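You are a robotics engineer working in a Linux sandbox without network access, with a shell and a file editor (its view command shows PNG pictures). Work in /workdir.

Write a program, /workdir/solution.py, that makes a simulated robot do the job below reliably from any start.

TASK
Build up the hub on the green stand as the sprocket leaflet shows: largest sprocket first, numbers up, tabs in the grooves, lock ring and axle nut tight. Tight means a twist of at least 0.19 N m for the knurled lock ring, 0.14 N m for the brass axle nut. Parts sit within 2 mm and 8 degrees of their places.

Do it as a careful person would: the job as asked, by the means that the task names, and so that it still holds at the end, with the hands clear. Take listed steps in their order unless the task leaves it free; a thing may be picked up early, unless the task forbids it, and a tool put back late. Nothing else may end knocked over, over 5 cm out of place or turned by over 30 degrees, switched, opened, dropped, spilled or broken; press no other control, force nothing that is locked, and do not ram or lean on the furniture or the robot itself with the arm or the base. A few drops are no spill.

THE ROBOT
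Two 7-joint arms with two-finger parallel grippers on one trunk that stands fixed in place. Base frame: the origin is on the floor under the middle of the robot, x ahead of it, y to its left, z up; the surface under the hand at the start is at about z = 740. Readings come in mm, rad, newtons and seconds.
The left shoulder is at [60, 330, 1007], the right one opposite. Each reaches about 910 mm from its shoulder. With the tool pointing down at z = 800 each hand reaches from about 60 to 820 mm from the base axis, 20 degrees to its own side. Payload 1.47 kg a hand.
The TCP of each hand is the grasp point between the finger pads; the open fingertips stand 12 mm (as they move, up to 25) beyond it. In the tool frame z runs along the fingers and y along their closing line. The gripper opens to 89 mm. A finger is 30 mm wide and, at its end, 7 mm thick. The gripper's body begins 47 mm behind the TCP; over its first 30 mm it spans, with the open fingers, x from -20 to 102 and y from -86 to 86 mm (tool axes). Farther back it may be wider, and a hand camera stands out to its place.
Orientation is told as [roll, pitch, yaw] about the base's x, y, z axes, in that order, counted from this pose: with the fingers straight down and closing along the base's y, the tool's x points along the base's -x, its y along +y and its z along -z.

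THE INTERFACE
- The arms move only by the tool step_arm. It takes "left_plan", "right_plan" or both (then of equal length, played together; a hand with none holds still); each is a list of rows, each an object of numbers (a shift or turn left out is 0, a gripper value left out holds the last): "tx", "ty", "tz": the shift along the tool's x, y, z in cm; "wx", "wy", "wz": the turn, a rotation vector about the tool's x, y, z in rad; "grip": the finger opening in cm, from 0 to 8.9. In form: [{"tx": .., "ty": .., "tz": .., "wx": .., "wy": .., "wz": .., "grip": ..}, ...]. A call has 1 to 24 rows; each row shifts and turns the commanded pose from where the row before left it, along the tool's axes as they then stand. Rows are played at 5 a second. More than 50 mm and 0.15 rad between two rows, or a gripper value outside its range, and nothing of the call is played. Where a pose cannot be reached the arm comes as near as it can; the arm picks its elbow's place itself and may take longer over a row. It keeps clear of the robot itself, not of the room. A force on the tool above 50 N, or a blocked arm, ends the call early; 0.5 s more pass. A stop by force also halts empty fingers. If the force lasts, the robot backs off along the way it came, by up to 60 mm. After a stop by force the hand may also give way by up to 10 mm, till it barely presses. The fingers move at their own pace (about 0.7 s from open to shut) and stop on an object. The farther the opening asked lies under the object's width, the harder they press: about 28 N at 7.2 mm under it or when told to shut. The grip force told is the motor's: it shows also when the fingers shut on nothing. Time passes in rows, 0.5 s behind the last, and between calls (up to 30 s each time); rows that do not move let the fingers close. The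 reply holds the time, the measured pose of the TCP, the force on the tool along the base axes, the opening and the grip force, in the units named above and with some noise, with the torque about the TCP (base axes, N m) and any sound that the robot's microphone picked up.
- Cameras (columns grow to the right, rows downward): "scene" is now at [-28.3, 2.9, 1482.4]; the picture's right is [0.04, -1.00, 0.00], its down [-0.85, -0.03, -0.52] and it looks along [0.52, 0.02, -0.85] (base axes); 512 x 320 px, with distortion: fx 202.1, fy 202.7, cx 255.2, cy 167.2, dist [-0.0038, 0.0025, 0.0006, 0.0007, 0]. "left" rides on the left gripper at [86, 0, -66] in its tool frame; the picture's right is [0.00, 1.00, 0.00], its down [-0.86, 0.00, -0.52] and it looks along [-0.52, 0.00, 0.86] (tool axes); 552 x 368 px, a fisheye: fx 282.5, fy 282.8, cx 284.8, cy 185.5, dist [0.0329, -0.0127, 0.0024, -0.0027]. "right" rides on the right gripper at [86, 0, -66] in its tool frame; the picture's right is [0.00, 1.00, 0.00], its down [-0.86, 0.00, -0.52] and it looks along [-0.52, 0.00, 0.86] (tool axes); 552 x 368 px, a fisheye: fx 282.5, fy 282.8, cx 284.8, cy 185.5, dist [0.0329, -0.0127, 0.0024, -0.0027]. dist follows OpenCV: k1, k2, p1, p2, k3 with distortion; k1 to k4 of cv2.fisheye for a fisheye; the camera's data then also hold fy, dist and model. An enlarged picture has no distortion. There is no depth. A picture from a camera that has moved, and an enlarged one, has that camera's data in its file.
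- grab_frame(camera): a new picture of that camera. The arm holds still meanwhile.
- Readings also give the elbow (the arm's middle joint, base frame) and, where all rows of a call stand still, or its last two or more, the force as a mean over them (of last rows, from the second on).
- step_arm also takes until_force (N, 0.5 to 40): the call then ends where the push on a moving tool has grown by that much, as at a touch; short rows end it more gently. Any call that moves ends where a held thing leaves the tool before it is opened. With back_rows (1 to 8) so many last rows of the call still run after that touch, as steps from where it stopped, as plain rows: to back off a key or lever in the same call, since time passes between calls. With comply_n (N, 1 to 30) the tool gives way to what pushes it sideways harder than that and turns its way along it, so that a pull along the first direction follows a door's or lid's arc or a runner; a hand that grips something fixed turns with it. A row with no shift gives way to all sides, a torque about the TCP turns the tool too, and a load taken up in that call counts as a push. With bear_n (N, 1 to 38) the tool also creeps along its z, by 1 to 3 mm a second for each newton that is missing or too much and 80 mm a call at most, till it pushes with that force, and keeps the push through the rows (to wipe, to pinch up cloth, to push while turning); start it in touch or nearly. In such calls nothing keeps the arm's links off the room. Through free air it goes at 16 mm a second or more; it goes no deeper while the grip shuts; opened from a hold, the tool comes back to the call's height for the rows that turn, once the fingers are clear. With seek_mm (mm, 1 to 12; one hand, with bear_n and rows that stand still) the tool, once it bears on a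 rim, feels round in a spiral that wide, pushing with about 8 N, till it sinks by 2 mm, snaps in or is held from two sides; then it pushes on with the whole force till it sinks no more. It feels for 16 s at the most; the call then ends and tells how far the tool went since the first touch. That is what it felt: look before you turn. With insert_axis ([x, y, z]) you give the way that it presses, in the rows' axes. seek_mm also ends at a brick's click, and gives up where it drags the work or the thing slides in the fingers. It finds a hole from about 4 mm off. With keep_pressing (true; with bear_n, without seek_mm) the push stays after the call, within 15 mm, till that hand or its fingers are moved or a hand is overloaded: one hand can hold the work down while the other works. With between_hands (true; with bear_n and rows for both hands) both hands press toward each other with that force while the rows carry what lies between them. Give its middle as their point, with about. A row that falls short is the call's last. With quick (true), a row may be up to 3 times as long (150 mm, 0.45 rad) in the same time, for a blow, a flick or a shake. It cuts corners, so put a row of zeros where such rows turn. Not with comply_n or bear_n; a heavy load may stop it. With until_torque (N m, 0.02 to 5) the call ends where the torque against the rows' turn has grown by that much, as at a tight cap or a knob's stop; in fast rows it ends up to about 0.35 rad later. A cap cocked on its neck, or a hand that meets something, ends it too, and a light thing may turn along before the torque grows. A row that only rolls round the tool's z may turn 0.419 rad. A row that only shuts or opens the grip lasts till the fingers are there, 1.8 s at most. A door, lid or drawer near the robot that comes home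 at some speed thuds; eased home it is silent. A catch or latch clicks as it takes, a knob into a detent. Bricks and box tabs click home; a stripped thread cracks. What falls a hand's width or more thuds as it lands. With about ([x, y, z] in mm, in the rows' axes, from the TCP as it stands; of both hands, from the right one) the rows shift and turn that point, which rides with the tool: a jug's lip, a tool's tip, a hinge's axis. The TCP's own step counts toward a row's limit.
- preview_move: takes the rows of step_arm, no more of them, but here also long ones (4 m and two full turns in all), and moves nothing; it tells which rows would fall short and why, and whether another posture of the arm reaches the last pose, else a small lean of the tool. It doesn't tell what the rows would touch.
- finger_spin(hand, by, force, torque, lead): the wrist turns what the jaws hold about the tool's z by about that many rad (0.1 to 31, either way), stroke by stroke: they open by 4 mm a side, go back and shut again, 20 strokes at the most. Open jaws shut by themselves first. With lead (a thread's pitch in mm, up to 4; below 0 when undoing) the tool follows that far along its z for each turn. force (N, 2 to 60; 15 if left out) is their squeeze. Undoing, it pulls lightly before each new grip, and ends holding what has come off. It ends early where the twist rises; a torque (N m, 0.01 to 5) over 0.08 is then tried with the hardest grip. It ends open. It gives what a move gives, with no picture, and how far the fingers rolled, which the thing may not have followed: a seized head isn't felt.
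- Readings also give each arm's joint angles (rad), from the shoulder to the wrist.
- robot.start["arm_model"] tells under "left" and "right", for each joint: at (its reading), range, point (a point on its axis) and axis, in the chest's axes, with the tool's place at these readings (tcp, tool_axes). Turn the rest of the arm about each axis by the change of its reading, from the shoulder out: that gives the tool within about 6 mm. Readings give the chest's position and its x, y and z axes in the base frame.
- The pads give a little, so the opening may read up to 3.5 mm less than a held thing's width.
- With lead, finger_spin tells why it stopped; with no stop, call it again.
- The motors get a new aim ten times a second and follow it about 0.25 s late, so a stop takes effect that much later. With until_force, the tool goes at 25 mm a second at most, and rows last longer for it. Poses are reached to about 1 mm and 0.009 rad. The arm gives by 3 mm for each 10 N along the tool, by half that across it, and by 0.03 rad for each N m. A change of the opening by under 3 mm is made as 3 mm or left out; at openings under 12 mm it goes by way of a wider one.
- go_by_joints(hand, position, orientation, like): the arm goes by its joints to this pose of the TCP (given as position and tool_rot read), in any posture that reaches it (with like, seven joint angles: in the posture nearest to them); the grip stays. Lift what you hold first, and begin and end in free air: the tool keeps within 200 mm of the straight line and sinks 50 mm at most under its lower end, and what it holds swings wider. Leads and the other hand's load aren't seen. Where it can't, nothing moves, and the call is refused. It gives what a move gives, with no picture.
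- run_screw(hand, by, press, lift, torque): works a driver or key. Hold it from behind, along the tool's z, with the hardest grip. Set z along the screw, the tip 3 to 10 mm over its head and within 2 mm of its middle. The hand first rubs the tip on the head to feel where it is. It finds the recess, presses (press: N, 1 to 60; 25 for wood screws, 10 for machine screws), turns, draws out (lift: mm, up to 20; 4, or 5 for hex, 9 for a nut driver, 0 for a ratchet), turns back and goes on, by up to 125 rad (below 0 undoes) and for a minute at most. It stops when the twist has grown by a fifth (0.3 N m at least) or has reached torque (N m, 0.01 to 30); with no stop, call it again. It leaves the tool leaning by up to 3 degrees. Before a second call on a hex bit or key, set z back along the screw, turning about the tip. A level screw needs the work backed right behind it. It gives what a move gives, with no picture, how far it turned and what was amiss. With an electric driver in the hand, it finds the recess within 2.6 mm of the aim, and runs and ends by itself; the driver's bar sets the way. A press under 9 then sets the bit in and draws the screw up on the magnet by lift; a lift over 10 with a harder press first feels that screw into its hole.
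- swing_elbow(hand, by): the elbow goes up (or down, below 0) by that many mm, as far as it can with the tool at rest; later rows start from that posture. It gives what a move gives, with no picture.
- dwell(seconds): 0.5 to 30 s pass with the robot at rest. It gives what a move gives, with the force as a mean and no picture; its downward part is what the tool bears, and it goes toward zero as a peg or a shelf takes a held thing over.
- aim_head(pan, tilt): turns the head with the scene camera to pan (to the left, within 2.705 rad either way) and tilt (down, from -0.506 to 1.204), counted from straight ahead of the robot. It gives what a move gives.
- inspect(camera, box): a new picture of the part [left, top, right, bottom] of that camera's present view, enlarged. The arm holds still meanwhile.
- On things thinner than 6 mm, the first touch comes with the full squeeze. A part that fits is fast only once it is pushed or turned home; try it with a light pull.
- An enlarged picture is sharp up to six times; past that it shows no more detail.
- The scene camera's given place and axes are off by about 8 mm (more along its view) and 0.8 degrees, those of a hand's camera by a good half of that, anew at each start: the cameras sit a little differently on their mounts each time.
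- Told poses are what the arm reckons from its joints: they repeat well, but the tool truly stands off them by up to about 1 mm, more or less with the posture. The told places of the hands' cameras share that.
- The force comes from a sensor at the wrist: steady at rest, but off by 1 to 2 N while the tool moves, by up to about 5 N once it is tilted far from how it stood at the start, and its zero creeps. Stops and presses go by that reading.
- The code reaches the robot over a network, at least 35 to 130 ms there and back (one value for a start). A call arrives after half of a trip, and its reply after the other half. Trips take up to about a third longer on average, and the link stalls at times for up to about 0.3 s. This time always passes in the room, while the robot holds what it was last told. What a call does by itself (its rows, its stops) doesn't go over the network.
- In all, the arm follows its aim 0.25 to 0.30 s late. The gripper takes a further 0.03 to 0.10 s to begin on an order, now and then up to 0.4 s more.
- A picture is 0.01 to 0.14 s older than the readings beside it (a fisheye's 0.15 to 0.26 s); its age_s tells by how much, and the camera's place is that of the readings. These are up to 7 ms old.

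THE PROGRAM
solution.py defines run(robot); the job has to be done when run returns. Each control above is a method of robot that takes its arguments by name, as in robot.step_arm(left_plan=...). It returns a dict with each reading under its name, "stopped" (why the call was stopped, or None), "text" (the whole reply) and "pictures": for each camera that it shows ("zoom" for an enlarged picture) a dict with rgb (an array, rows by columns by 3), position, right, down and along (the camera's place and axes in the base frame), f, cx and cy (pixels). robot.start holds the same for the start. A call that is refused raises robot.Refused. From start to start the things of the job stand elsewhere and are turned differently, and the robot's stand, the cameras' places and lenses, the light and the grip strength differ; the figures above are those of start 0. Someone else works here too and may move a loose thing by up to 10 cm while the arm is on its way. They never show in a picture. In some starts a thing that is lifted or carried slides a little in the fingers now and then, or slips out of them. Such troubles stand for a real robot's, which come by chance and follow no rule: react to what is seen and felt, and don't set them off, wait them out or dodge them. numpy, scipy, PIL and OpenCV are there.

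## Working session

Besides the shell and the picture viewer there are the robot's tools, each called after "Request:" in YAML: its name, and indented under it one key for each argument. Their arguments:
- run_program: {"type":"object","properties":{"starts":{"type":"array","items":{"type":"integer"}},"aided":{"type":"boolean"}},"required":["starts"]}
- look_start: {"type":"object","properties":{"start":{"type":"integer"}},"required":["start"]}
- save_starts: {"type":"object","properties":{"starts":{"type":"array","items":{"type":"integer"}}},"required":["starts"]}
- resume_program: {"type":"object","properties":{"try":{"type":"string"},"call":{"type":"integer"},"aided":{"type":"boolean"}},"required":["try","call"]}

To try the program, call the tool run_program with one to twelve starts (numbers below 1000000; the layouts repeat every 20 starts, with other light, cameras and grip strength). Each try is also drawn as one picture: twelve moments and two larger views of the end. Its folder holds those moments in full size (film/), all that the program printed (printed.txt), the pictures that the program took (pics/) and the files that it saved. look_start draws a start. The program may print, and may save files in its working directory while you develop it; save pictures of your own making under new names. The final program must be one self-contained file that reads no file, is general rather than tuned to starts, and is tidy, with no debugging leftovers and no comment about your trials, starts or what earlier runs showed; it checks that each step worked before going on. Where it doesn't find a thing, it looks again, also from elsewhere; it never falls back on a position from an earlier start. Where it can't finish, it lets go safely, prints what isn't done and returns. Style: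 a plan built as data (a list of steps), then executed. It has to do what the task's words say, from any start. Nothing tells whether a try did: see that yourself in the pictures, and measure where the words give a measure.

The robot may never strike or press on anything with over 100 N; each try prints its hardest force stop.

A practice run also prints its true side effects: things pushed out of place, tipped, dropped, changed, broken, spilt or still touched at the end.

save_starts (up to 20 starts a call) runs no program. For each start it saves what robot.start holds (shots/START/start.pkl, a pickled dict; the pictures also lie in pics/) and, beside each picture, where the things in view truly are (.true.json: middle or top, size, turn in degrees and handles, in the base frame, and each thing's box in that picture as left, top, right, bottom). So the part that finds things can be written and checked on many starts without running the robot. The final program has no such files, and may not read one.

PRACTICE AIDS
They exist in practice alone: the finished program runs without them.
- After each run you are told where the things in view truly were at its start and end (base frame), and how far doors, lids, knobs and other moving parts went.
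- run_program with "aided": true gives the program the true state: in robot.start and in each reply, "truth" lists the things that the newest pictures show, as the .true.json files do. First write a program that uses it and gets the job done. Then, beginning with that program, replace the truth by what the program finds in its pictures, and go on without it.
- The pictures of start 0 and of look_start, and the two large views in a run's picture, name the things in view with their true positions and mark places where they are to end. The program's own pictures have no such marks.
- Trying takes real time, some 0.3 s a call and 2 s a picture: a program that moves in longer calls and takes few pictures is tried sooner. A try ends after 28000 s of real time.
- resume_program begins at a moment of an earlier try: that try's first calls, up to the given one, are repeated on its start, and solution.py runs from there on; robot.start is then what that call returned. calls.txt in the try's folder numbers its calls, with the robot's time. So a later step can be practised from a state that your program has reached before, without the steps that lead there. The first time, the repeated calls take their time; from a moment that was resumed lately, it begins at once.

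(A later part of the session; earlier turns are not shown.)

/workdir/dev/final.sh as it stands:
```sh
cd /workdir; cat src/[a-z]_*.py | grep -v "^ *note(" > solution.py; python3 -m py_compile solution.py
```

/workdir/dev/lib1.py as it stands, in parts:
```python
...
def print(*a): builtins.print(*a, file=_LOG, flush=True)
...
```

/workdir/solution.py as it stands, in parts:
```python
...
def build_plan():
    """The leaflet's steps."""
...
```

```bash
cd /workdir && sh dev/final.sh; echo "notes: $(grep -c 'note(' solution.py)"; echo "long: $(awk 'length>120' solution.py | wc -l)"; wc -l solution.py; tail -5 solution.py; python3 -c "
import ast,importlib.util
s=open('solution.py').read(); ast.parse(s)
sp=importlib.util.spec_from_file_location('s','solution.py'); m=importlib.util.module_from_spec(sp)
import sys; sys.modules['s']=m; sp.loader.exec_module(m); print('import ok', callable(m.run)); print(m.build_plan())
"; grep -nE "open\(|imwrite|\.save\(|pickle|truth|np\.load|DEBUG|TODO" solution.py; python3 -m pyflakes solution.py 2>&1 | head; ls; ls dev | tail -60
```

```text
notes: 0
long: 0
1972 solution.py
        self.withdraw()


def run(robot):
    Job(robot, build_plan()).carry_out()
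import ok True
[Step(kind=Kind(name='spoke guard', shape=<function plate.<locals>.seen at 0x7fb504892340>, radius=61.5, bore=17.5, height=2, perch=14, grasps=[Grasp(tool=<s.Pose object at 0x7fb504d4b230>, width=55.6, slanted=False, drags=False, prone=False, handicap=0.0), Grasp(tool=<s.Pose object at 0x7fb504d4ac40>, width=55.6, slanted=False, drags=False, prone=False, handicap=0.0), Grasp(tool=<s.Pose object at 0x7fb504d69eb0>, width=55.6, slanted=False, drags=False, prone=False, handicap=0.0), Grasp(tool=<s.Pose object at 0x7fb504d6f020>, width=55.6, slanted=False, drags=False, prone=False, handicap=0.0), Grasp(tool=<s.Pose object at 0x7fb504d6f460>, width=55.6, slanted=False, drags=False, prone=False, handicap=0.0), Grasp(tool=<s.Pose object at 0x7fb504db6a50>, width=55.6, slanted=False, drags=False, prone=False, handicap=0.0)], low_grasps=[Grasp(tool=<s.Pose object at 0x7fb504db6c50>, width=55.6, slanted=False, drags=False, prone=False, handicap=0.0), Grasp(tool=<s.Pose object at 0x7fb504d72c60>, width=55.6, slanted=False, drags=False, prone=False, handicap=0.0), Grasp(tool=<s.Pose object at 0x7fb504de5130>, width=55.6, slanted=False, drags=False, prone=False, handicap=0.0), Grasp(tool=<s.Pose object at 0x7fb504879010>, width=55.6, slanted=False, drags=False, prone=False, handicap=0.0), Grasp(tool=<s.Pose object at 0x7fb504878d70>, width=55.6, slanted=False, drags=False, prone=False, handicap=0.0), Grasp(tool=<s.Pose object at 0x7fb504da35f0>, width=55.6, slanted=False, drags=False, prone=False, handicap=0.0)], flat_grasps=[Grasp(tool=<s.Pose object at 0x7fb504877650>, width=55.6, slanted=False, drags=False, prone=True, handicap=0), Grasp(tool=<s.Pose object at 0x7fb5048777d0>, width=55.6, slanted=False, drags=False, prone=True, handicap=0), Grasp(tool=<s.Pose object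 at 0x7fb504869020>, width=55.6, slanted=False, drags=False, prone=True, handicap=0), Grasp(tool=<s.Pose object at 0x7fb504868f70>, width=55.6, slanted=False, drags=False, prone=True, handicap=0), Grasp(tool=<s.Pose object at 0x7fb5048923f0>, width=55.6, slanted=False, drags=False, prone=True, handicap=0), Grasp(tool=<s.Pose object at 0x7fb504892490>, width=55.6, slanted=False, drags=False, prone=True, handicap=0), Grasp(tool=<s.Pose object at 0x7fb504d9a180>, width=55.6, slanted=False, drags=False, prone=True, handicap=7), Grasp(tool=<s.Pose object at 0x7fb50486e3d0>, width=55.6, slanted=False, drags=False, prone=True, handicap=7), Grasp(tool=<s.Pose object at 0x7fb50486e450>, width=55.6, slanted=False, drags=False, prone=True, handicap=7), Grasp(tool=<s.Pose object at 0x7fb504dd2f90>, width=55.6, slanted=False, drags=False, prone=True, handicap=7), Grasp(tool=<s.Pose object at 0x7fb504dd2f20>, width=55.6, slanted=False, drags=False, prone=True, handicap=7), Grasp(tool=<s.Pose object at 0x7fb5048d7ad0>, width=55.6, slanted=False, drags=False, prone=True, handicap=7)], corners=6, keyed=False, face=(0, 0), tint=None, tilts=(0.15, 0.3, 0.5, 0.7), tumbled=3.141592653589793), mouth=0.8, seat=-37.2, torque=0), Step(kind=Kind(name='28-tooth sprocket', shape=<function plate.<locals>.seen at 0x7fb504892660>, radius=58.964417116916216, bore=15.6, height=2, perch=14, grasps=[Grasp(tool=<s.Pose object at 0x7fb5048d7bf0>, width=47.0, slanted=False, drags=False, prone=False, handicap=0.0), Grasp(tool=<s.Pose object at 0x7fb5048d7d10>, width=47.0, slanted=False, drags=False, prone=False, handicap=0.0), Grasp(tool=<s.Pose object at 0x7fb5048d7e30>, width=47.0, slanted=False, drags=False, prone=False, handicap=0.0), Grasp(tool=<s.Pose object at 0x7fb5048d7f50>, width=47.0, slanted=False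, drags=False, prone=False, handicap=0.0), Grasp(tool=<s.Pose object at 0x7fb5048d7fb0>, width=47.0, slanted=False, drags=False, prone=False, handicap=0.0), Grasp(tool=<s.Pose object at 0x7fb5049081d0>, width=47.0, slanted=False, drags=False, prone=False, handicap=0.0)], low_grasps=[Grasp(tool=<s.Pose object at 0x7fb5049082f0>, width=47.0, slanted=False, drags=False, prone=False, handicap=0.0), Grasp(tool=<s.Pose object at 0x7fb504908410>, width=47.0, slanted=False, drags=False, prone=False, handicap=0.0), Grasp(tool=<s.Pose object at 0x7fb504908530>, width=47.0, slanted=False, drags=False, prone=False, handicap=0.0), Grasp(tool=<s.Pose object at 0x7fb504908650>, width=47.0, slanted=False, drags=False, prone=False, handicap=0.0), Grasp(tool=<s.Pose object at 0x7fb504908770>, width=47.0, slanted=False, drags=False, prone=False, handicap=0.0), Grasp(tool=<s.Pose object at 0x7fb504908890>, width=47.0, slanted=False, drags=False, prone=False, handicap=0.0)], flat_grasps=[Grasp(tool=<s.Pose object at 0x7fb5049089b0>, width=47.0, slanted=False, drags=False, prone=True, handicap=0), Grasp(tool=<s.Pose object at 0x7fb504908ad0>, width=47.0, slanted=False, drags=False, prone=True, handicap=0), Grasp(tool=<s.Pose object at 0x7fb504908bf0>, width=47.0, slanted=False, drags=False, prone=True, handicap=0), Grasp(tool=<s.Pose object at 0x7fb504908d10>, width=47.0, slanted=False, drags=False, prone=True, handicap=0), Grasp(tool=<s.Pose object at 0x7fb504908e30>, width=47.0, slanted=False, drags=False, prone=True, handicap=0), Grasp(tool=<s.Pose object at 0x7fb504908f50>, width=47.0, slanted=False, drags=False, prone=True, handicap=0), Grasp(tool=<s.Pose object at 0x7fb504909070>, width=47.0, slanted=False, drags=False, prone=True, handicap=7), Grasp(tool=<s.Pose object at 0x7fb504909190>,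 width=47.0, slanted=False, drags=False, prone=True, handicap=7), Grasp(tool=<s.Pose object at 0x7fb5049092b0>, width=47.0, slanted=False, drags=False, prone=True, handicap=7), Grasp(tool=<s.Pose object at 0x7fb5049093d0>, width=47.0, slanted=False, drags=False, prone=True, handicap=7), Grasp(tool=<s.Pose object at 0x7fb5049094f0>, width=47.0, slanted=False, drags=False, prone=True, handicap=7), Grasp(tool=<s.Pose object at 0x7fb504909610>, width=47.0, slanted=False, drags=False, prone=True, handicap=7)], corners=28, keyed=True, face=(48.114417116916215, 52.51441711691622), tint=None, tilts=(0.15, 0.3, 0.5, 0.7), tumbled=3.141592653589793), mouth=0.8, seat=-35.2, torque=0), Step(kind=Kind(name='spacer ring', shape=<function ring_shape.<locals>.<lambda> at 0x7fb504892d40>, radius=21, bore=17.5, height=2.85, perch=12.9, grasps=[Grasp(tool=<s.Pose object at 0x7fb50493b590>, width=41.361925626512736, slanted=False, drags=False, prone=False, handicap=0.0), Grasp(tool=<s.Pose object at 0x7fb50493b710>, width=41.361925626512736, slanted=False, drags=False, prone=False, handicap=0.0), Grasp(tool=<s.Pose object at 0x7fb50493b6b0>, width=41.361925626512736, slanted=False, drags=False, prone=False, handicap=0.0), Grasp(tool=<s.Pose object at 0x7fb50493b5f0>, width=41.361925626512736, slanted=False, drags=False, prone=False, handicap=0.0), Grasp(tool=<s.Pose object at 0x7fb50493b7d0>, width=41.361925626512736, slanted=False, drags=False, prone=False, handicap=0.0), Grasp(tool=<s.Pose object at 0x7fb50493b9b0>, width=41.361925626512736, slanted=False, drags=False, prone=False, handicap=0.0), Grasp(tool=<s.Pose object at 0x7fb50493bad0>, width=41.361925626512736, slanted=False, drags=False, prone=False, handicap=0.0), Grasp(tool=<s.Pose object at 0x7fb50493bbf0>, width=41.361925626512736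, slanted=False, drags=False, prone=False, handicap=0.0), Grasp(tool=<s.Pose object at 0x7fb50493bd10>, width=41.361925626512736, slanted=False, drags=False, prone=False, handicap=0.0), Grasp(tool=<s.Pose object at 0x7fb50493be30>, width=41.361925626512736, slanted=False, drags=False, prone=False, handicap=0.0), Grasp(tool=<s.Pose object at 0x7fb50493bf50>, width=41.361925626512736, slanted=False, drags=False, prone=False, handicap=0.0), Grasp(tool=<s.Pose object at 0x7fb50493bfb0>, width=41.361925626512736, slanted=False, drags=False, prone=False, handicap=0.0), Grasp(tool=<s.Pose object at 0x7fb50493bef0>, width=41.361925626512736, slanted=False, drags=False, prone=False, handicap=0.0), Grasp(tool=<s.Pose object at 0x7fb50493c2f0>, width=41.361925626512736, slanted=False, drags=False, prone=False, handicap=0.0), Grasp(tool=<s.Pose object at 0x7fb50493c410>, width=41.361925626512736, slanted=False, drags=False, prone=False, handicap=0.0), Grasp(tool=<s.Pose object at 0x7fb50493c530>, width=41.361925626512736, slanted=False, drags=False, prone=False, handicap=0.0), Grasp(tool=<s.Pose object at 0x7fb50493c650>, width=41.361925626512736, slanted=False, drags=False, prone=False, handicap=0.0), Grasp(tool=<s.Pose object at 0x7fb50493c770>, width=41.361925626512736, slanted=False, drags=False, prone=False, handicap=0.0)], low_grasps=[Grasp(tool=<s.Pose object at 0x7fb50493c890>, width=41.361925626512736, slanted=False, drags=False, prone=False, handicap=0.0), Grasp(tool=<s.Pose object at 0x7fb50493c9b0>, width=41.361925626512736, slanted=False, drags=False, prone=False, handicap=0.0), Grasp(tool=<s.Pose object at 0x7fb50493cad0>, width=41.361925626512736, slanted=False, drags=False, prone=False, handicap=0.0), Grasp(tool=<s.Pose object at 0x7fb50493cbf0>, width=41.361925626512736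, slanted=False, drags=False, prone=False, handicap=0.0), Grasp(tool=<s.Pose object at 0x7fb50493cd10>, width=41.361925626512736, slanted=False, drags=False, prone=False, handicap=0.0), Grasp(tool=<s.Pose object at 0x7fb50493ce30>, width=41.361925626512736, slanted=False, drags=False, prone=False, handicap=0.0), Grasp(tool=<s.Pose object at 0x7fb50493cf50>, width=41.361925626512736, slanted=False, drags=False, prone=False, handicap=0.0), Grasp(tool=<s.Pose object at 0x7fb50493d070>, width=41.361925626512736, slanted=False, drags=False, prone=False, handicap=0.0), Grasp(tool=<s.Pose object at 0x7fb50493d190>, width=41.361925626512736, slanted=False, drags=False, prone=False, handicap=0.0), Grasp(tool=<s.Pose object at 0x7fb50493d2b0>, width=41.361925626512736, slanted=False, drags=False, prone=False, handicap=0.0), Grasp(tool=<s.Pose object at 0x7fb50493d3d0>, width=41.361925626512736, slanted=False, drags=False, prone=False, handicap=0.0), Grasp(tool=<s.Pose object at 0x7fb50493d4f0>, width=41.361925626512736, slanted=False, drags=False, prone=False, handicap=0.0), Grasp(tool=<s.Pose object at 0x7fb50493d610>, width=41.361925626512736, slanted=False, drags=False, prone=False, handicap=0.0), Grasp(tool=<s.Pose object at 0x7fb50493d730>, width=41.361925626512736, slanted=False, drags=False, prone=False, handicap=0.0), Grasp(tool=<s.Pose object at 0x7fb50493d850>, width=41.361925626512736, slanted=False, drags=False, prone=False, handicap=0.0), Grasp(tool=<s.Pose object at 0x7fb50493d970>, width=41.361925626512736, slanted=False, drags=False, prone=False, handicap=0.0), Grasp(tool=<s.Pose object at 0x7fb50493da90>, width=41.361925626512736, slanted=False, drags=False, prone=False, handicap=0.0), Grasp(tool=<s.Pose object at 0x7fb50493dbb0>, width=41.361925626512736, slanted=False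, drags=False, prone=False, handicap=0.0)], flat_grasps=[Grasp(tool=<s.Pose object at 0x7fb50493dcd0>, width=41.361925626512736, slanted=False, drags=False, prone=True, handicap=0), Grasp(tool=<s.Pose object at 0x7fb50493ddf0>, width=41.361925626512736, slanted=False, drags=False, prone=True, handicap=0), Grasp(tool=<s.Pose object at 0x7fb50493df10>, width=41.361925626512736, slanted=False, drags=False, prone=True, handicap=0), Grasp(tool=<s.Pose object at 0x7fb50493e030>, width=41.361925626512736, slanted=False, drags=False, prone=True, handicap=0), Grasp(tool=<s.Pose object at 0x7fb50493e150>, width=41.361925626512736, slanted=False, drags=False, prone=True, handicap=0), Grasp(tool=<s.Pose object at 0x7fb50493e270>, width=41.361925626512736, slanted=False, drags=False, prone=True, handicap=0), Grasp(tool=<s.Pose object at 0x7fb50493e390>, width=41.361925626512736, slanted=False, drags=False, prone=True, handicap=0), Grasp(tool=<s.Pose object at 0x7fb50493e4b0>, width=41.361925626512736, slanted=False, drags=False, prone=True, handicap=0), Grasp(tool=<s.Pose object at 0x7fb50493e5d0>, width=41.361925626512736, slanted=False, drags=False, prone=True, handicap=0), Grasp(tool=<s.Pose object at 0x7fb50493e6f0>, width=41.361925626512736, slanted=False, drags=False, prone=True, handicap=0), Grasp(tool=<s.Pose object at 0x7fb50493e810>, width=41.361925626512736, slanted=False, drags=False, prone=True, handicap=0), Grasp(tool=<s.Pose object at 0x7fb50493e930>, width=41.361925626512736, slanted=False, drags=False, prone=True, handicap=0), Grasp(tool=<s.Pose object at 0x7fb50493ea50>, width=41.361925626512736, slanted=False, drags=False, prone=True, handicap=0), Grasp(tool=<s.Pose object at 0x7fb50493eb70>, width=41.361925626512736, slanted=False, drags=False, prone=True, handicap=0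), Grasp(tool=<s.Pose object at 0x7fb50493ec90>, width=41.361925626512736, slanted=False, drags=False, prone=True, handicap=0), Grasp(tool=<s.Pose object at 0x7fb50493edb0>, width=41.361925626512736, slanted=False, drags=False, prone=True, handicap=0), Grasp(tool=<s.Pose object at 0x7fb50493eed0>, width=41.361925626512736, slanted=False, drags=False, prone=True, handicap=0), Grasp(tool=<s.Pose object at 0x7fb50493eff0>, width=41.361925626512736, slanted=False, drags=False, prone=True, handicap=0), Grasp(tool=<s.Pose object at 0x7fb50493f110>, width=41.361925626512736, slanted=False, drags=False, prone=True, handicap=7), Grasp(tool=<s.Pose object at 0x7fb50493f230>, width=41.361925626512736, slanted=False, drags=False, prone=True, handicap=7), Grasp(tool=<s.Pose object at 0x7fb50493f350>, width=41.361925626512736, slanted=False, drags=False, prone=True, handicap=7), Grasp(tool=<s.Pose object at 0x7fb50493f470>, width=41.361925626512736, slanted=False, drags=False, prone=True, handicap=7), Grasp(tool=<s.Pose object at 0x7fb50493f590>, width=41.361925626512736, slanted=False, drags=False, prone=True, handicap=7), Grasp(tool=<s.Pose object at 0x7fb50493f6b0>, width=41.361925626512736, slanted=False, drags=False, prone=True, handicap=7), Grasp(tool=<s.Pose object at 0x7fb50493f7d0>, width=41.361925626512736, slanted=False, drags=False, prone=True, handicap=7), Grasp(tool=<s.Pose object at 0x7fb50493f8f0>, width=41.361925626512736, slanted=False, drags=False, prone=True, handicap=7), Grasp(tool=<s.Pose object at 0x7fb50493fa10>, width=41.361925626512736, slanted=False, drags=False, prone=True, handicap=7), Grasp(tool=<s.Pose object at 0x7fb50493fb30>, width=41.361925626512736, slanted=False, drags=False, prone=True, handicap=7), Grasp(tool=<s.Pose object at 0x7fb50493fc50>, width=41.361925626512736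, slanted=False, drags=False, prone=True, handicap=7), Grasp(tool=<s.Pose object at 0x7fb50493fd70>, width=41.361925626512736, slanted=False, drags=False, prone=True, handicap=7), Grasp(tool=<s.Pose object at 0x7fb50493fe90>, width=41.361925626512736, slanted=False, drags=False, prone=True, handicap=7), Grasp(tool=<s.Pose object at 0x7fb50493ffb0>, width=41.361925626512736, slanted=False, drags=False, < truncated 118352 characters >ose object at 0x7fb504948770>, width=18, slanted=False, drags=False, prone=False, handicap=0.0), Grasp(tool=<s.Pose object at 0x7fb504948890>, width=18, slanted=False, drags=False, prone=False, handicap=0.0), Grasp(tool=<s.Pose object at 0x7fb5049489b0>, width=18, slanted=False, drags=False, prone=False, handicap=0.0), Grasp(tool=<s.Pose object at 0x7fb504948ad0>, width=18, slanted=False, drags=False, prone=False, handicap=0.0), Grasp(tool=<s.Pose object at 0x7fb504948bf0>, width=18, slanted=False, drags=False, prone=False, handicap=0.0), Grasp(tool=<s.Pose object at 0x7fb504948d10>, width=18, slanted=False, drags=False, prone=False, handicap=0.0), Grasp(tool=<s.Pose object at 0x7fb504948e30>, width=18, slanted=False, drags=False, prone=False, handicap=0.0), Grasp(tool=<s.Pose object at 0x7fb504948f50>, width=18, slanted=False, drags=False, prone=False, handicap=0.0), Grasp(tool=<s.Pose object at 0x7fb504949070>, width=18, slanted=False, drags=False, prone=False, handicap=0.0), Grasp(tool=<s.Pose object at 0x7fb504949190>, width=18, slanted=False, drags=False, prone=False, handicap=0.0), Grasp(tool=<s.Pose object at 0x7fb5049492b0>, width=18, slanted=False, drags=False, prone=False, handicap=0.0), Grasp(tool=<s.Pose object at 0x7fb5049493d0>, width=18, slanted=False, drags=False, prone=False, handicap=0.0), Grasp(tool=<s.Pose object at 0x7fb5049494f0>,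 width=18, slanted=False, drags=False, prone=False, handicap=0.0), Grasp(tool=<s.Pose object at 0x7fb504949610>, width=18, slanted=False, drags=False, prone=False, handicap=0.0), Grasp(tool=<s.Pose object at 0x7fb504949730>, width=18, slanted=False, drags=False, prone=False, handicap=0.0), Grasp(tool=<s.Pose object at 0x7fb504949850>, width=18, slanted=False, drags=False, prone=False, handicap=0.0), Grasp(tool=<s.Pose object at 0x7fb504949970>, width=18, slanted=False, drags=False, prone=False, handicap=3.0), Grasp(tool=<s.Pose object at 0x7fb504949a90>, width=18, slanted=False, drags=False, prone=False, handicap=3.0), Grasp(tool=<s.Pose object at 0x7fb504949bb0>, width=18, slanted=False, drags=False, prone=False, handicap=3.0), Grasp(tool=<s.Pose object at 0x7fb504949cd0>, width=18, slanted=False, drags=False, prone=False, handicap=3.0), Grasp(tool=<s.Pose object at 0x7fb504949df0>, width=18, slanted=False, drags=False, prone=False, handicap=3.0), Grasp(tool=<s.Pose object at 0x7fb504949f10>, width=18, slanted=False, drags=False, prone=False, handicap=3.0), Grasp(tool=<s.Pose object at 0x7fb50494a030>, width=18, slanted=False, drags=False, prone=False, handicap=3.0), Grasp(tool=<s.Pose object at 0x7fb50494a150>, width=18, slanted=False, drags=False, prone=False, handicap=3.0), Grasp(tool=<s.Pose object at 0x7fb50494a270>, width=18, slanted=False, drags=False, prone=False, handicap=3.0), Grasp(tool=<s.Pose object at 0x7fb50494a390>, width=18, slanted=False, drags=False, prone=False, handicap=3.0), Grasp(tool=<s.Pose object at 0x7fb50494a4b0>, width=18, slanted=False, drags=False, prone=False, handicap=3.0), Grasp(tool=<s.Pose object at 0x7fb50494a5d0>, width=18, slanted=False, drags=False, prone=False, handicap=3.0), Grasp(tool=<s.Pose object at 0x7fb50494a6f0>, width=18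, slanted=False, drags=False, prone=False, handicap=3.0), Grasp(tool=<s.Pose object at 0x7fb50494a810>, width=18, slanted=False, drags=False, prone=False, handicap=3.0), Grasp(tool=<s.Pose object at 0x7fb50494a930>, width=18, slanted=False, drags=False, prone=False, handicap=3.0), Grasp(tool=<s.Pose object at 0x7fb50494aa50>, width=18, slanted=False, drags=False, prone=False, handicap=3.0), Grasp(tool=<s.Pose object at 0x7fb50494ab70>, width=18, slanted=False, drags=False, prone=False, handicap=3.0), Grasp(tool=<s.Pose object at 0x7fb50494ac90>, width=18, slanted=False, drags=False, prone=False, handicap=3.0), Grasp(tool=<s.Pose object at 0x7fb50494adb0>, width=18, slanted=False, drags=False, prone=False, handicap=3.0), Grasp(tool=<s.Pose object at 0x7fb50494aed0>, width=18, slanted=False, drags=False, prone=False, handicap=3.0), Grasp(tool=<s.Pose object at 0x7fb50494aff0>, width=18, slanted=False, drags=False, prone=False, handicap=3.0), Grasp(tool=<s.Pose object at 0x7fb50494b110>, width=18, slanted=False, drags=False, prone=False, handicap=3.0), Grasp(tool=<s.Pose object at 0x7fb50494b230>, width=18, slanted=False, drags=False, prone=False, handicap=3.0), Grasp(tool=<s.Pose object at 0x7fb50494b350>, width=18, slanted=False, drags=False, prone=False, handicap=3.0), Grasp(tool=<s.Pose object at 0x7fb50494b470>, width=18, slanted=False, drags=False, prone=False, handicap=3.0), Grasp(tool=<s.Pose object at 0x7fb50494b590>, width=18, slanted=False, drags=False, prone=False, handicap=3.0), Grasp(tool=<s.Pose object at 0x7fb50494b6b0>, width=18, slanted=False, drags=False, prone=False, handicap=3.0), Grasp(tool=<s.Pose object at 0x7fb50494b7d0>, width=18, slanted=False, drags=False, prone=False, handicap=3.0), Grasp(tool=<s.Pose object at 0x7fb50494b8f0>, width=18, slanted=False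, drags=False, prone=False, handicap=3.0), Grasp(tool=<s.Pose object at 0x7fb50494ba10>, width=18, slanted=False, drags=False, prone=False, handicap=3.0), Grasp(tool=<s.Pose object at 0x7fb50494bb30>, width=18, slanted=False, drags=False, prone=False, handicap=3.0), Grasp(tool=<s.Pose object at 0x7fb50494bc50>, width=18, slanted=False, drags=False, prone=False, handicap=3.0), Grasp(tool=<s.Pose object at 0x7fb50494bd70>, width=18, slanted=False, drags=False, prone=False, handicap=3.0), Grasp(tool=<s.Pose object at 0x7fb50494be90>, width=18, slanted=False, drags=False, prone=False, handicap=3.0), Grasp(tool=<s.Pose object at 0x7fb50494bfb0>, width=18, slanted=False, drags=False, prone=False, handicap=3.0), Grasp(tool=<s.Pose object at 0x7fb50494bef0>, width=18, slanted=False, drags=False, prone=False, handicap=3.0), Grasp(tool=<s.Pose object at 0x7fb50494c230>, width=18, slanted=False, drags=False, prone=False, handicap=3.0), Grasp(tool=<s.Pose object at 0x7fb50494c350>, width=18, slanted=False, drags=False, prone=False, handicap=3.0), Grasp(tool=<s.Pose object at 0x7fb50494c470>, width=18, slanted=False, drags=False, prone=False, handicap=3.0), Grasp(tool=<s.Pose object at 0x7fb50494c590>, width=18, slanted=False, drags=False, prone=False, handicap=3.0), Grasp(tool=<s.Pose object at 0x7fb50494c6b0>, width=18, slanted=False, drags=False, prone=False, handicap=3.0), Grasp(tool=<s.Pose object at 0x7fb50494c7d0>, width=18, slanted=False, drags=False, prone=False, handicap=3.0), Grasp(tool=<s.Pose object at 0x7fb50494c8f0>, width=18, slanted=False, drags=False, prone=False, handicap=3.0), Grasp(tool=<s.Pose object at 0x7fb50494ca10>, width=18, slanted=False, drags=False, prone=False, handicap=3.0), Grasp(tool=<s.Pose object at 0x7fb50494cb30>, width=18, slanted=False, drags=False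, prone=False, handicap=3.0), Grasp(tool=<s.Pose object at 0x7fb50494cc50>, width=18, slanted=False, drags=False, prone=False, handicap=3.0), Grasp(tool=<s.Pose object at 0x7fb50494cd70>, width=18, slanted=False, drags=False, prone=False, handicap=3.0), Grasp(tool=<s.Pose object at 0x7fb50494ce90>, width=18, slanted=False, drags=False, prone=False, handicap=3.0), Grasp(tool=<s.Pose object at 0x7fb50494cfb0>, width=18, slanted=True, drags=False, prone=False, handicap=5.5), Grasp(tool=<s.Pose object at 0x7fb50494d0d0>, width=18, slanted=True, drags=False, prone=False, handicap=5.5), Grasp(tool=<s.Pose object at 0x7fb50494d1f0>, width=18, slanted=True, drags=False, prone=False, handicap=5.5), Grasp(tool=<s.Pose object at 0x7fb50494d310>, width=18, slanted=True, drags=False, prone=False, handicap=5.5), Grasp(tool=<s.Pose object at 0x7fb50494d430>, width=18, slanted=True, drags=False, prone=False, handicap=5.5), Grasp(tool=<s.Pose object at 0x7fb50494d550>, width=18, slanted=True, drags=False, prone=False, handicap=5.5), Grasp(tool=<s.Pose object at 0x7fb50494d670>, width=18, slanted=True, drags=False, prone=False, handicap=5.5), Grasp(tool=<s.Pose object at 0x7fb50494d790>, width=18, slanted=True, drags=False, prone=False, handicap=5.5), Grasp(tool=<s.Pose object at 0x7fb50494d8b0>, width=18, slanted=True, drags=False, prone=False, handicap=5.5), Grasp(tool=<s.Pose object at 0x7fb50494d9d0>, width=18, slanted=True, drags=False, prone=False, handicap=5.5), Grasp(tool=<s.Pose object at 0x7fb50494daf0>, width=18, slanted=True, drags=False, prone=False, handicap=5.5), Grasp(tool=<s.Pose object at 0x7fb50494dc10>, width=18, slanted=True, drags=False, prone=False, handicap=5.5), Grasp(tool=<s.Pose object at 0x7fb50494dd30>, width=18, slanted=True, drags=False, prone=False, handicap=5.5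), Grasp(tool=<s.Pose object at 0x7fb50494de50>, width=18, slanted=True, drags=False, prone=False, handicap=5.5), Grasp(tool=<s.Pose object at 0x7fb50494df70>, width=18, slanted=True, drags=False, prone=False, handicap=5.5), Grasp(tool=<s.Pose object at 0x7fb50494e090>, width=18, slanted=True, drags=False, prone=False, handicap=5.5), Grasp(tool=<s.Pose object at 0x7fb50494e1b0>, width=18, slanted=True, drags=False, prone=False, handicap=5.5), Grasp(tool=<s.Pose object at 0x7fb50494e2d0>, width=18, slanted=True, drags=False, prone=False, handicap=5.5), Grasp(tool=<s.Pose object at 0x7fb50494e3f0>, width=18, slanted=True, drags=False, prone=False, handicap=5.5), Grasp(tool=<s.Pose object at 0x7fb50494e510>, width=18, slanted=True, drags=False, prone=False, handicap=5.5), Grasp(tool=<s.Pose object at 0x7fb50494e630>, width=18, slanted=True, drags=False, prone=False, handicap=5.5), Grasp(tool=<s.Pose object at 0x7fb50494e750>, width=18, slanted=True, drags=False, prone=False, handicap=5.5), Grasp(tool=<s.Pose object at 0x7fb50494e870>, width=18, slanted=True, drags=False, prone=False, handicap=5.5), Grasp(tool=<s.Pose object at 0x7fb50494e990>, width=18, slanted=True, drags=False, prone=False, handicap=5.5), Grasp(tool=<s.Pose object at 0x7fb50494eab0>, width=18, slanted=True, drags=False, prone=False, handicap=7.1), Grasp(tool=<s.Pose object at 0x7fb50494ebd0>, width=18, slanted=True, drags=False, prone=False, handicap=7.1), Grasp(tool=<s.Pose object at 0x7fb50494ecf0>, width=18, slanted=True, drags=False, prone=False, handicap=7.1), Grasp(tool=<s.Pose object at 0x7fb50494ee10>, width=18, slanted=True, drags=False, prone=False, handicap=7.1), Grasp(tool=<s.Pose object at 0x7fb50494ef30>, width=18, slanted=True, drags=False, prone=False, handicap=7.1), Grasp(tool=<s.Pose object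 at 0x7fb50494f050>, width=18, slanted=True, drags=False, prone=False, handicap=7.1), Grasp(tool=<s.Pose object at 0x7fb50494f170>, width=18, slanted=True, drags=False, prone=False, handicap=7.1), Grasp(tool=<s.Pose object at 0x7fb50494f290>, width=18, slanted=True, drags=False, prone=False, handicap=7.1), Grasp(tool=<s.Pose object at 0x7fb50494f3b0>, width=18, slanted=True, drags=False, prone=False, handicap=7.1), Grasp(tool=<s.Pose object at 0x7fb50494f4d0>, width=18, slanted=True, drags=False, prone=False, handicap=7.1), Grasp(tool=<s.Pose object at 0x7fb50494f5f0>, width=18, slanted=True, drags=False, prone=False, handicap=7.1), Grasp(tool=<s.Pose object at 0x7fb50494f710>, width=18, slanted=True, drags=False, prone=False, handicap=7.1), Grasp(tool=<s.Pose object at 0x7fb50494f830>, width=18, slanted=True, drags=False, prone=False, handicap=7.1), Grasp(tool=<s.Pose object at 0x7fb50494f950>, width=18, slanted=True, drags=False, prone=False, handicap=7.1), Grasp(tool=<s.Pose object at 0x7fb50494fa70>, width=18, slanted=True, drags=False, prone=False, handicap=7.1), Grasp(tool=<s.Pose object at 0x7fb50494fb90>, width=18, slanted=True, drags=False, prone=False, handicap=7.1), Grasp(tool=<s.Pose object at 0x7fb50494fcb0>, width=18, slanted=True, drags=False, prone=False, handicap=7.1), Grasp(tool=<s.Pose object at 0x7fb50494fdd0>, width=18, slanted=True, drags=False, prone=False, handicap=7.1), Grasp(tool=<s.Pose object at 0x7fb50494fef0>, width=18, slanted=True, drags=False, prone=False, handicap=7.1), Grasp(tool=<s.Pose object at 0x7fb50494ff50>, width=18, slanted=True, drags=False, prone=False, handicap=7.1), Grasp(tool=<s.Pose object at 0x7fb504698170>, width=18, slanted=True, drags=False, prone=False, handicap=7.1), Grasp(tool=<s.Pose object at 0x7fb504698290>, width=18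, slanted=True, drags=False, prone=False, handicap=7.1), Grasp(tool=<s.Pose object at 0x7fb5046983b0>, width=18, slanted=True, drags=False, prone=False, handicap=7.1), Grasp(tool=<s.Pose object at 0x7fb5046984d0>, width=18, slanted=True, drags=False, prone=False, handicap=7.1)], low_grasps=(), flat_grasps=(), corners=0, keyed=False, face=(5.8, 8.2), tint=<function <lambda> at 0x7fb504893100>, tilts=(0.3, 0.55, 0.8, 1.5707963267948966), tumbled=0.2), mouth=36.6, seat=10.8, torque=0), Step(kind=Kind(name='axle nut', shape=<function nut_shape.<locals>.seen at 0x7fb5048932e0>, radius=9.7, bore=5, height=9, perch=17, grasps=[Grasp(tool=<s.Pose object at 0x7fb50494ce30>, width=16.8, slanted=False, drags=False, prone=False, handicap=0.0), Grasp(tool=<s.Pose object at 0x7fb5046989b0>, width=16.8, slanted=False, drags=False, prone=False, handicap=0.0), Grasp(tool=<s.Pose object at 0x7fb504698770>, width=16.8, slanted=False, drags=False, prone=False, handicap=0.0), Grasp(tool=<s.Pose object at 0x7fb504698d70>, width=16.8, slanted=False, drags=False, prone=False, handicap=0.0), Grasp(tool=<s.Pose object at 0x7fb504698fb0>, width=16.8, slanted=False, drags=False, prone=False, handicap=0.0), Grasp(tool=<s.Pose object at 0x7fb504699130>, width=16.8, slanted=False, drags=False, prone=False, handicap=0.0)], low_grasps=[Grasp(tool=<s.Pose object at 0x7fb504699250>, width=16.8, slanted=False, drags=False, prone=False, handicap=0.0), Grasp(tool=<s.Pose object at 0x7fb504699370>, width=16.8, slanted=False, drags=False, prone=False, handicap=0.0), Grasp(tool=<s.Pose object at 0x7fb504699490>, width=16.8, slanted=False, drags=False, prone=False, handicap=0.0), Grasp(tool=<s.Pose object at 0x7fb5046995b0>, width=16.8, slanted=False, drags=False, prone=False, handicap=0.0), Grasp(tool=<s.Pose object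 at 0x7fb5046996d0>, width=16.8, slanted=False, drags=False, prone=False, handicap=0.0), Grasp(tool=<s.Pose object at 0x7fb5046997f0>, width=16.8, slanted=False, drags=False, prone=False, handicap=0.0)], flat_grasps=(), corners=6, keyed=False, face=(5.8, 8.0), tint=<function <lambda> at 0x7fb504893380>, tilts=(0.15, 0.3, 0.5, 0.7, 1.5707963267948966), tumbled=1.0), mouth=36.6, seat=22.8, torque=0.2)]
python3.13: No module named pyflakes
__pycache__
bak
dev
pics
runs
shots
solution.py
src
start0
e3.py
e30.py
e31.py
e32.py
e33.py
e4.py
e5.py
e6.py
e7.py
e8.py
e9.py
ed.py
env.py
final.sh
flat.py
hooks.py
keys.py
labels.py
lib0.py
lib1.py
lib2.py
m1.py
m2.py
meas.py
mk.sh
mont.py
pv.py
res.py
resume.py
seg.sh
sh1.py
sheet.py
sheet2.py
sum.sh
t1.py
t10.py
t11.py
t12.py
t13.py
t14.py
t15.py
t16.py
t17.py
t18.py
t19.py
t2.py
t20.py
t21.py
t22.py
t23.py
t24.py
t3.py
t4.py
t5.py
t6.py
t7.py
t8.py
t9.py
venv.py
vis.py
```

```bash
cd /workdir && ls -t bak | head -8; f=$(ls -d bak/*final5* | head -1); echo $f; [ -f "$f" ] && diff "$f" solution.py; python3 - <<'E'
import ast,builtins,symtable
s=open('solution.py').read()
top=symtable.symtable(s,'s','exec')
g={x.get_name() for x in top.get_symbols() if x.is_assigned() or x.is_imported() or x.is_namespace()}
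bad=set()
def walk(t):
    for x in t.get_symbols():
        if x.is_global() and x.is_referenced() and x.get_name() not in g and not hasattr(builtins,x.get_name()): bad.add((t.get_name(),x.get_name()))
    for c in t.get_children(): walk(c)
walk(top); print('undefined:',bad)
E
grep -nE "\bopen\(|imwrite|\.save\(|pickle|truth|np\.load|DEBUG|TODO|[Ss]tart [0-9]" solution.py | head
```

```text
final5.py
src14
final4.py
src13
final3.py
src12
src11
src10
bak/final5.py
579,585c579,585
<     def spin(self, turns, **limit):
<         """Turns what the fingers hold along a thread of 1 mm pitch, or back. Returns the turns that
<         were made and why they ended early, or None."""
<         start, made, stopped = self.pose.p[2], 0.0, None
<         for _ in range(6):
<             left = (abs(turns) - made) * 2 * math.pi
<             if stopped or left < 0.5:
---
>     def screw(self, axis, turns, torque):
>         """Runs what the fingers hold down about so many turns of an upright thread of 1 mm pitch, and tells
>         whether it is tight. A stop that comes early only counts if a new, centred grip gets no farther."""
>         start, made = self.pose.p[2], 0.0
>         for again in range(8):
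>             left = (turns + 4 - made) * 2 * math.pi
>             if left < 0.5:
587,591c587,591
<             if made:
<                 self.move(self.aim.at_height(start - math.copysign(made, turns)))
<             reply = self.link("finger_spin", hand=self.name, by=math.copysign(min(left, 31), turns),
<                               lead=math.copysign(1, turns), **limit)
<             made, stopped = made + abs(reply["fingers rolled"]) / (2 * math.pi), reply["stopped"]
---
>             if again:
>                 self.move(Pose([*axis[:2], start - min(made, turns)], tool_axes(self.heading(self.aim))))
>             reply = self.link("finger_spin", hand=self.name, by=min(left, 31), lead=1.0, torque=torque)
>             rolled = abs(reply["fingers rolled"]) / (2 * math.pi)
>             made += rolled
593c593,595
<         return made, stopped
---
>             if "torque asked" in (reply["stopped"] or "") and (made > turns - 0.5 or (again and rolled < 0.1)):
>                 return True
>         return False
1401a1404,1409
>     def on_thread(self, pose):
>         """Whether a part at this pose sits on the thread down which this step is to screw it."""
>         step = self.plan[self.done]
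>         x, y, z = (self.hub.inv * pose)([0, 0, -step.kind.height])
>         return step.torque and math.hypot(x, y) < 3.5 and z < step.mouth - 3 and pose.tilt < 0.1
> 
1506,1508c1514,1517
<         if self.feel(arm.aim + 10 * UP, 12):
<             raise Trouble(f"the {kind.name} does not come free")
<         arm.move(self.way_in(arm.aim, grasp, HOVER - 10))
---
>         if not self.on_thread(pose):
>             if self.feel(arm.aim + 10 * UP, 12):
>                 raise Trouble(f"the {kind.name} does not come free")
>             arm.move(self.way_in(arm.aim, grasp, HOVER - 10))
1803,1806c1812,1817
<         self.enter(step)
<         self.feel(self.over_hub(step.seat - 1, self.underside()[:2]), 3, step=1)
<         if self.hold.grasp in step.kind.grasps:
<             self.tighten(step)
---
>         hold, arm = self.hold, self.hold.arm
>         if not self.on_thread(arm.pose * hold.part):
>             self.enter(step)
>             self.feel(self.over_hub(step.seat - 1, self.underside()[:2]), 3, step=1)
>         if hold.grasp in step.kind.grasps and arm.screw(self.hubs[arm].p, self.underside()[2] - step.seat, step.torque):
>             self.tightened = step
1808,1817d1818
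< 
<     def tighten(self, step):
<         """Runs the part down its thread till it is tight; takes it off again if that comes too soon or never."""
<         arm, turns = self.hold.arm, self.underside()[2] - step.seat
<         made, stopped = arm.spin(turns + 4, torque=step.torque)
<         if "torque asked" not in (stopped or "") or made < turns - 2:
<             arm.spin(-made - 1.5)
<             arm.grip(self.hold.grasp.width - 8)
<             raise Trouble(f"the {step.kind.name} does not run home on its thread")
<         self.tightened = step
undefined: {('top', 'self')}
```

```bash
cd /workdir && grep -n -A3 "def top" solution.py; grep -nE "^self|^[A-Za-z_].*\bself\b" solution.py
```

```text
773:    def tops(self):
774-        """The heights of its top on its peg, on the board and on the table, in the hub's frame."""
775-        return BOARD + self.perch, BOARD + self.height, TABLE + self.height
776-
--
828:    def top(self):
829-        return self.seat + self.kind.height
830-
831-
```

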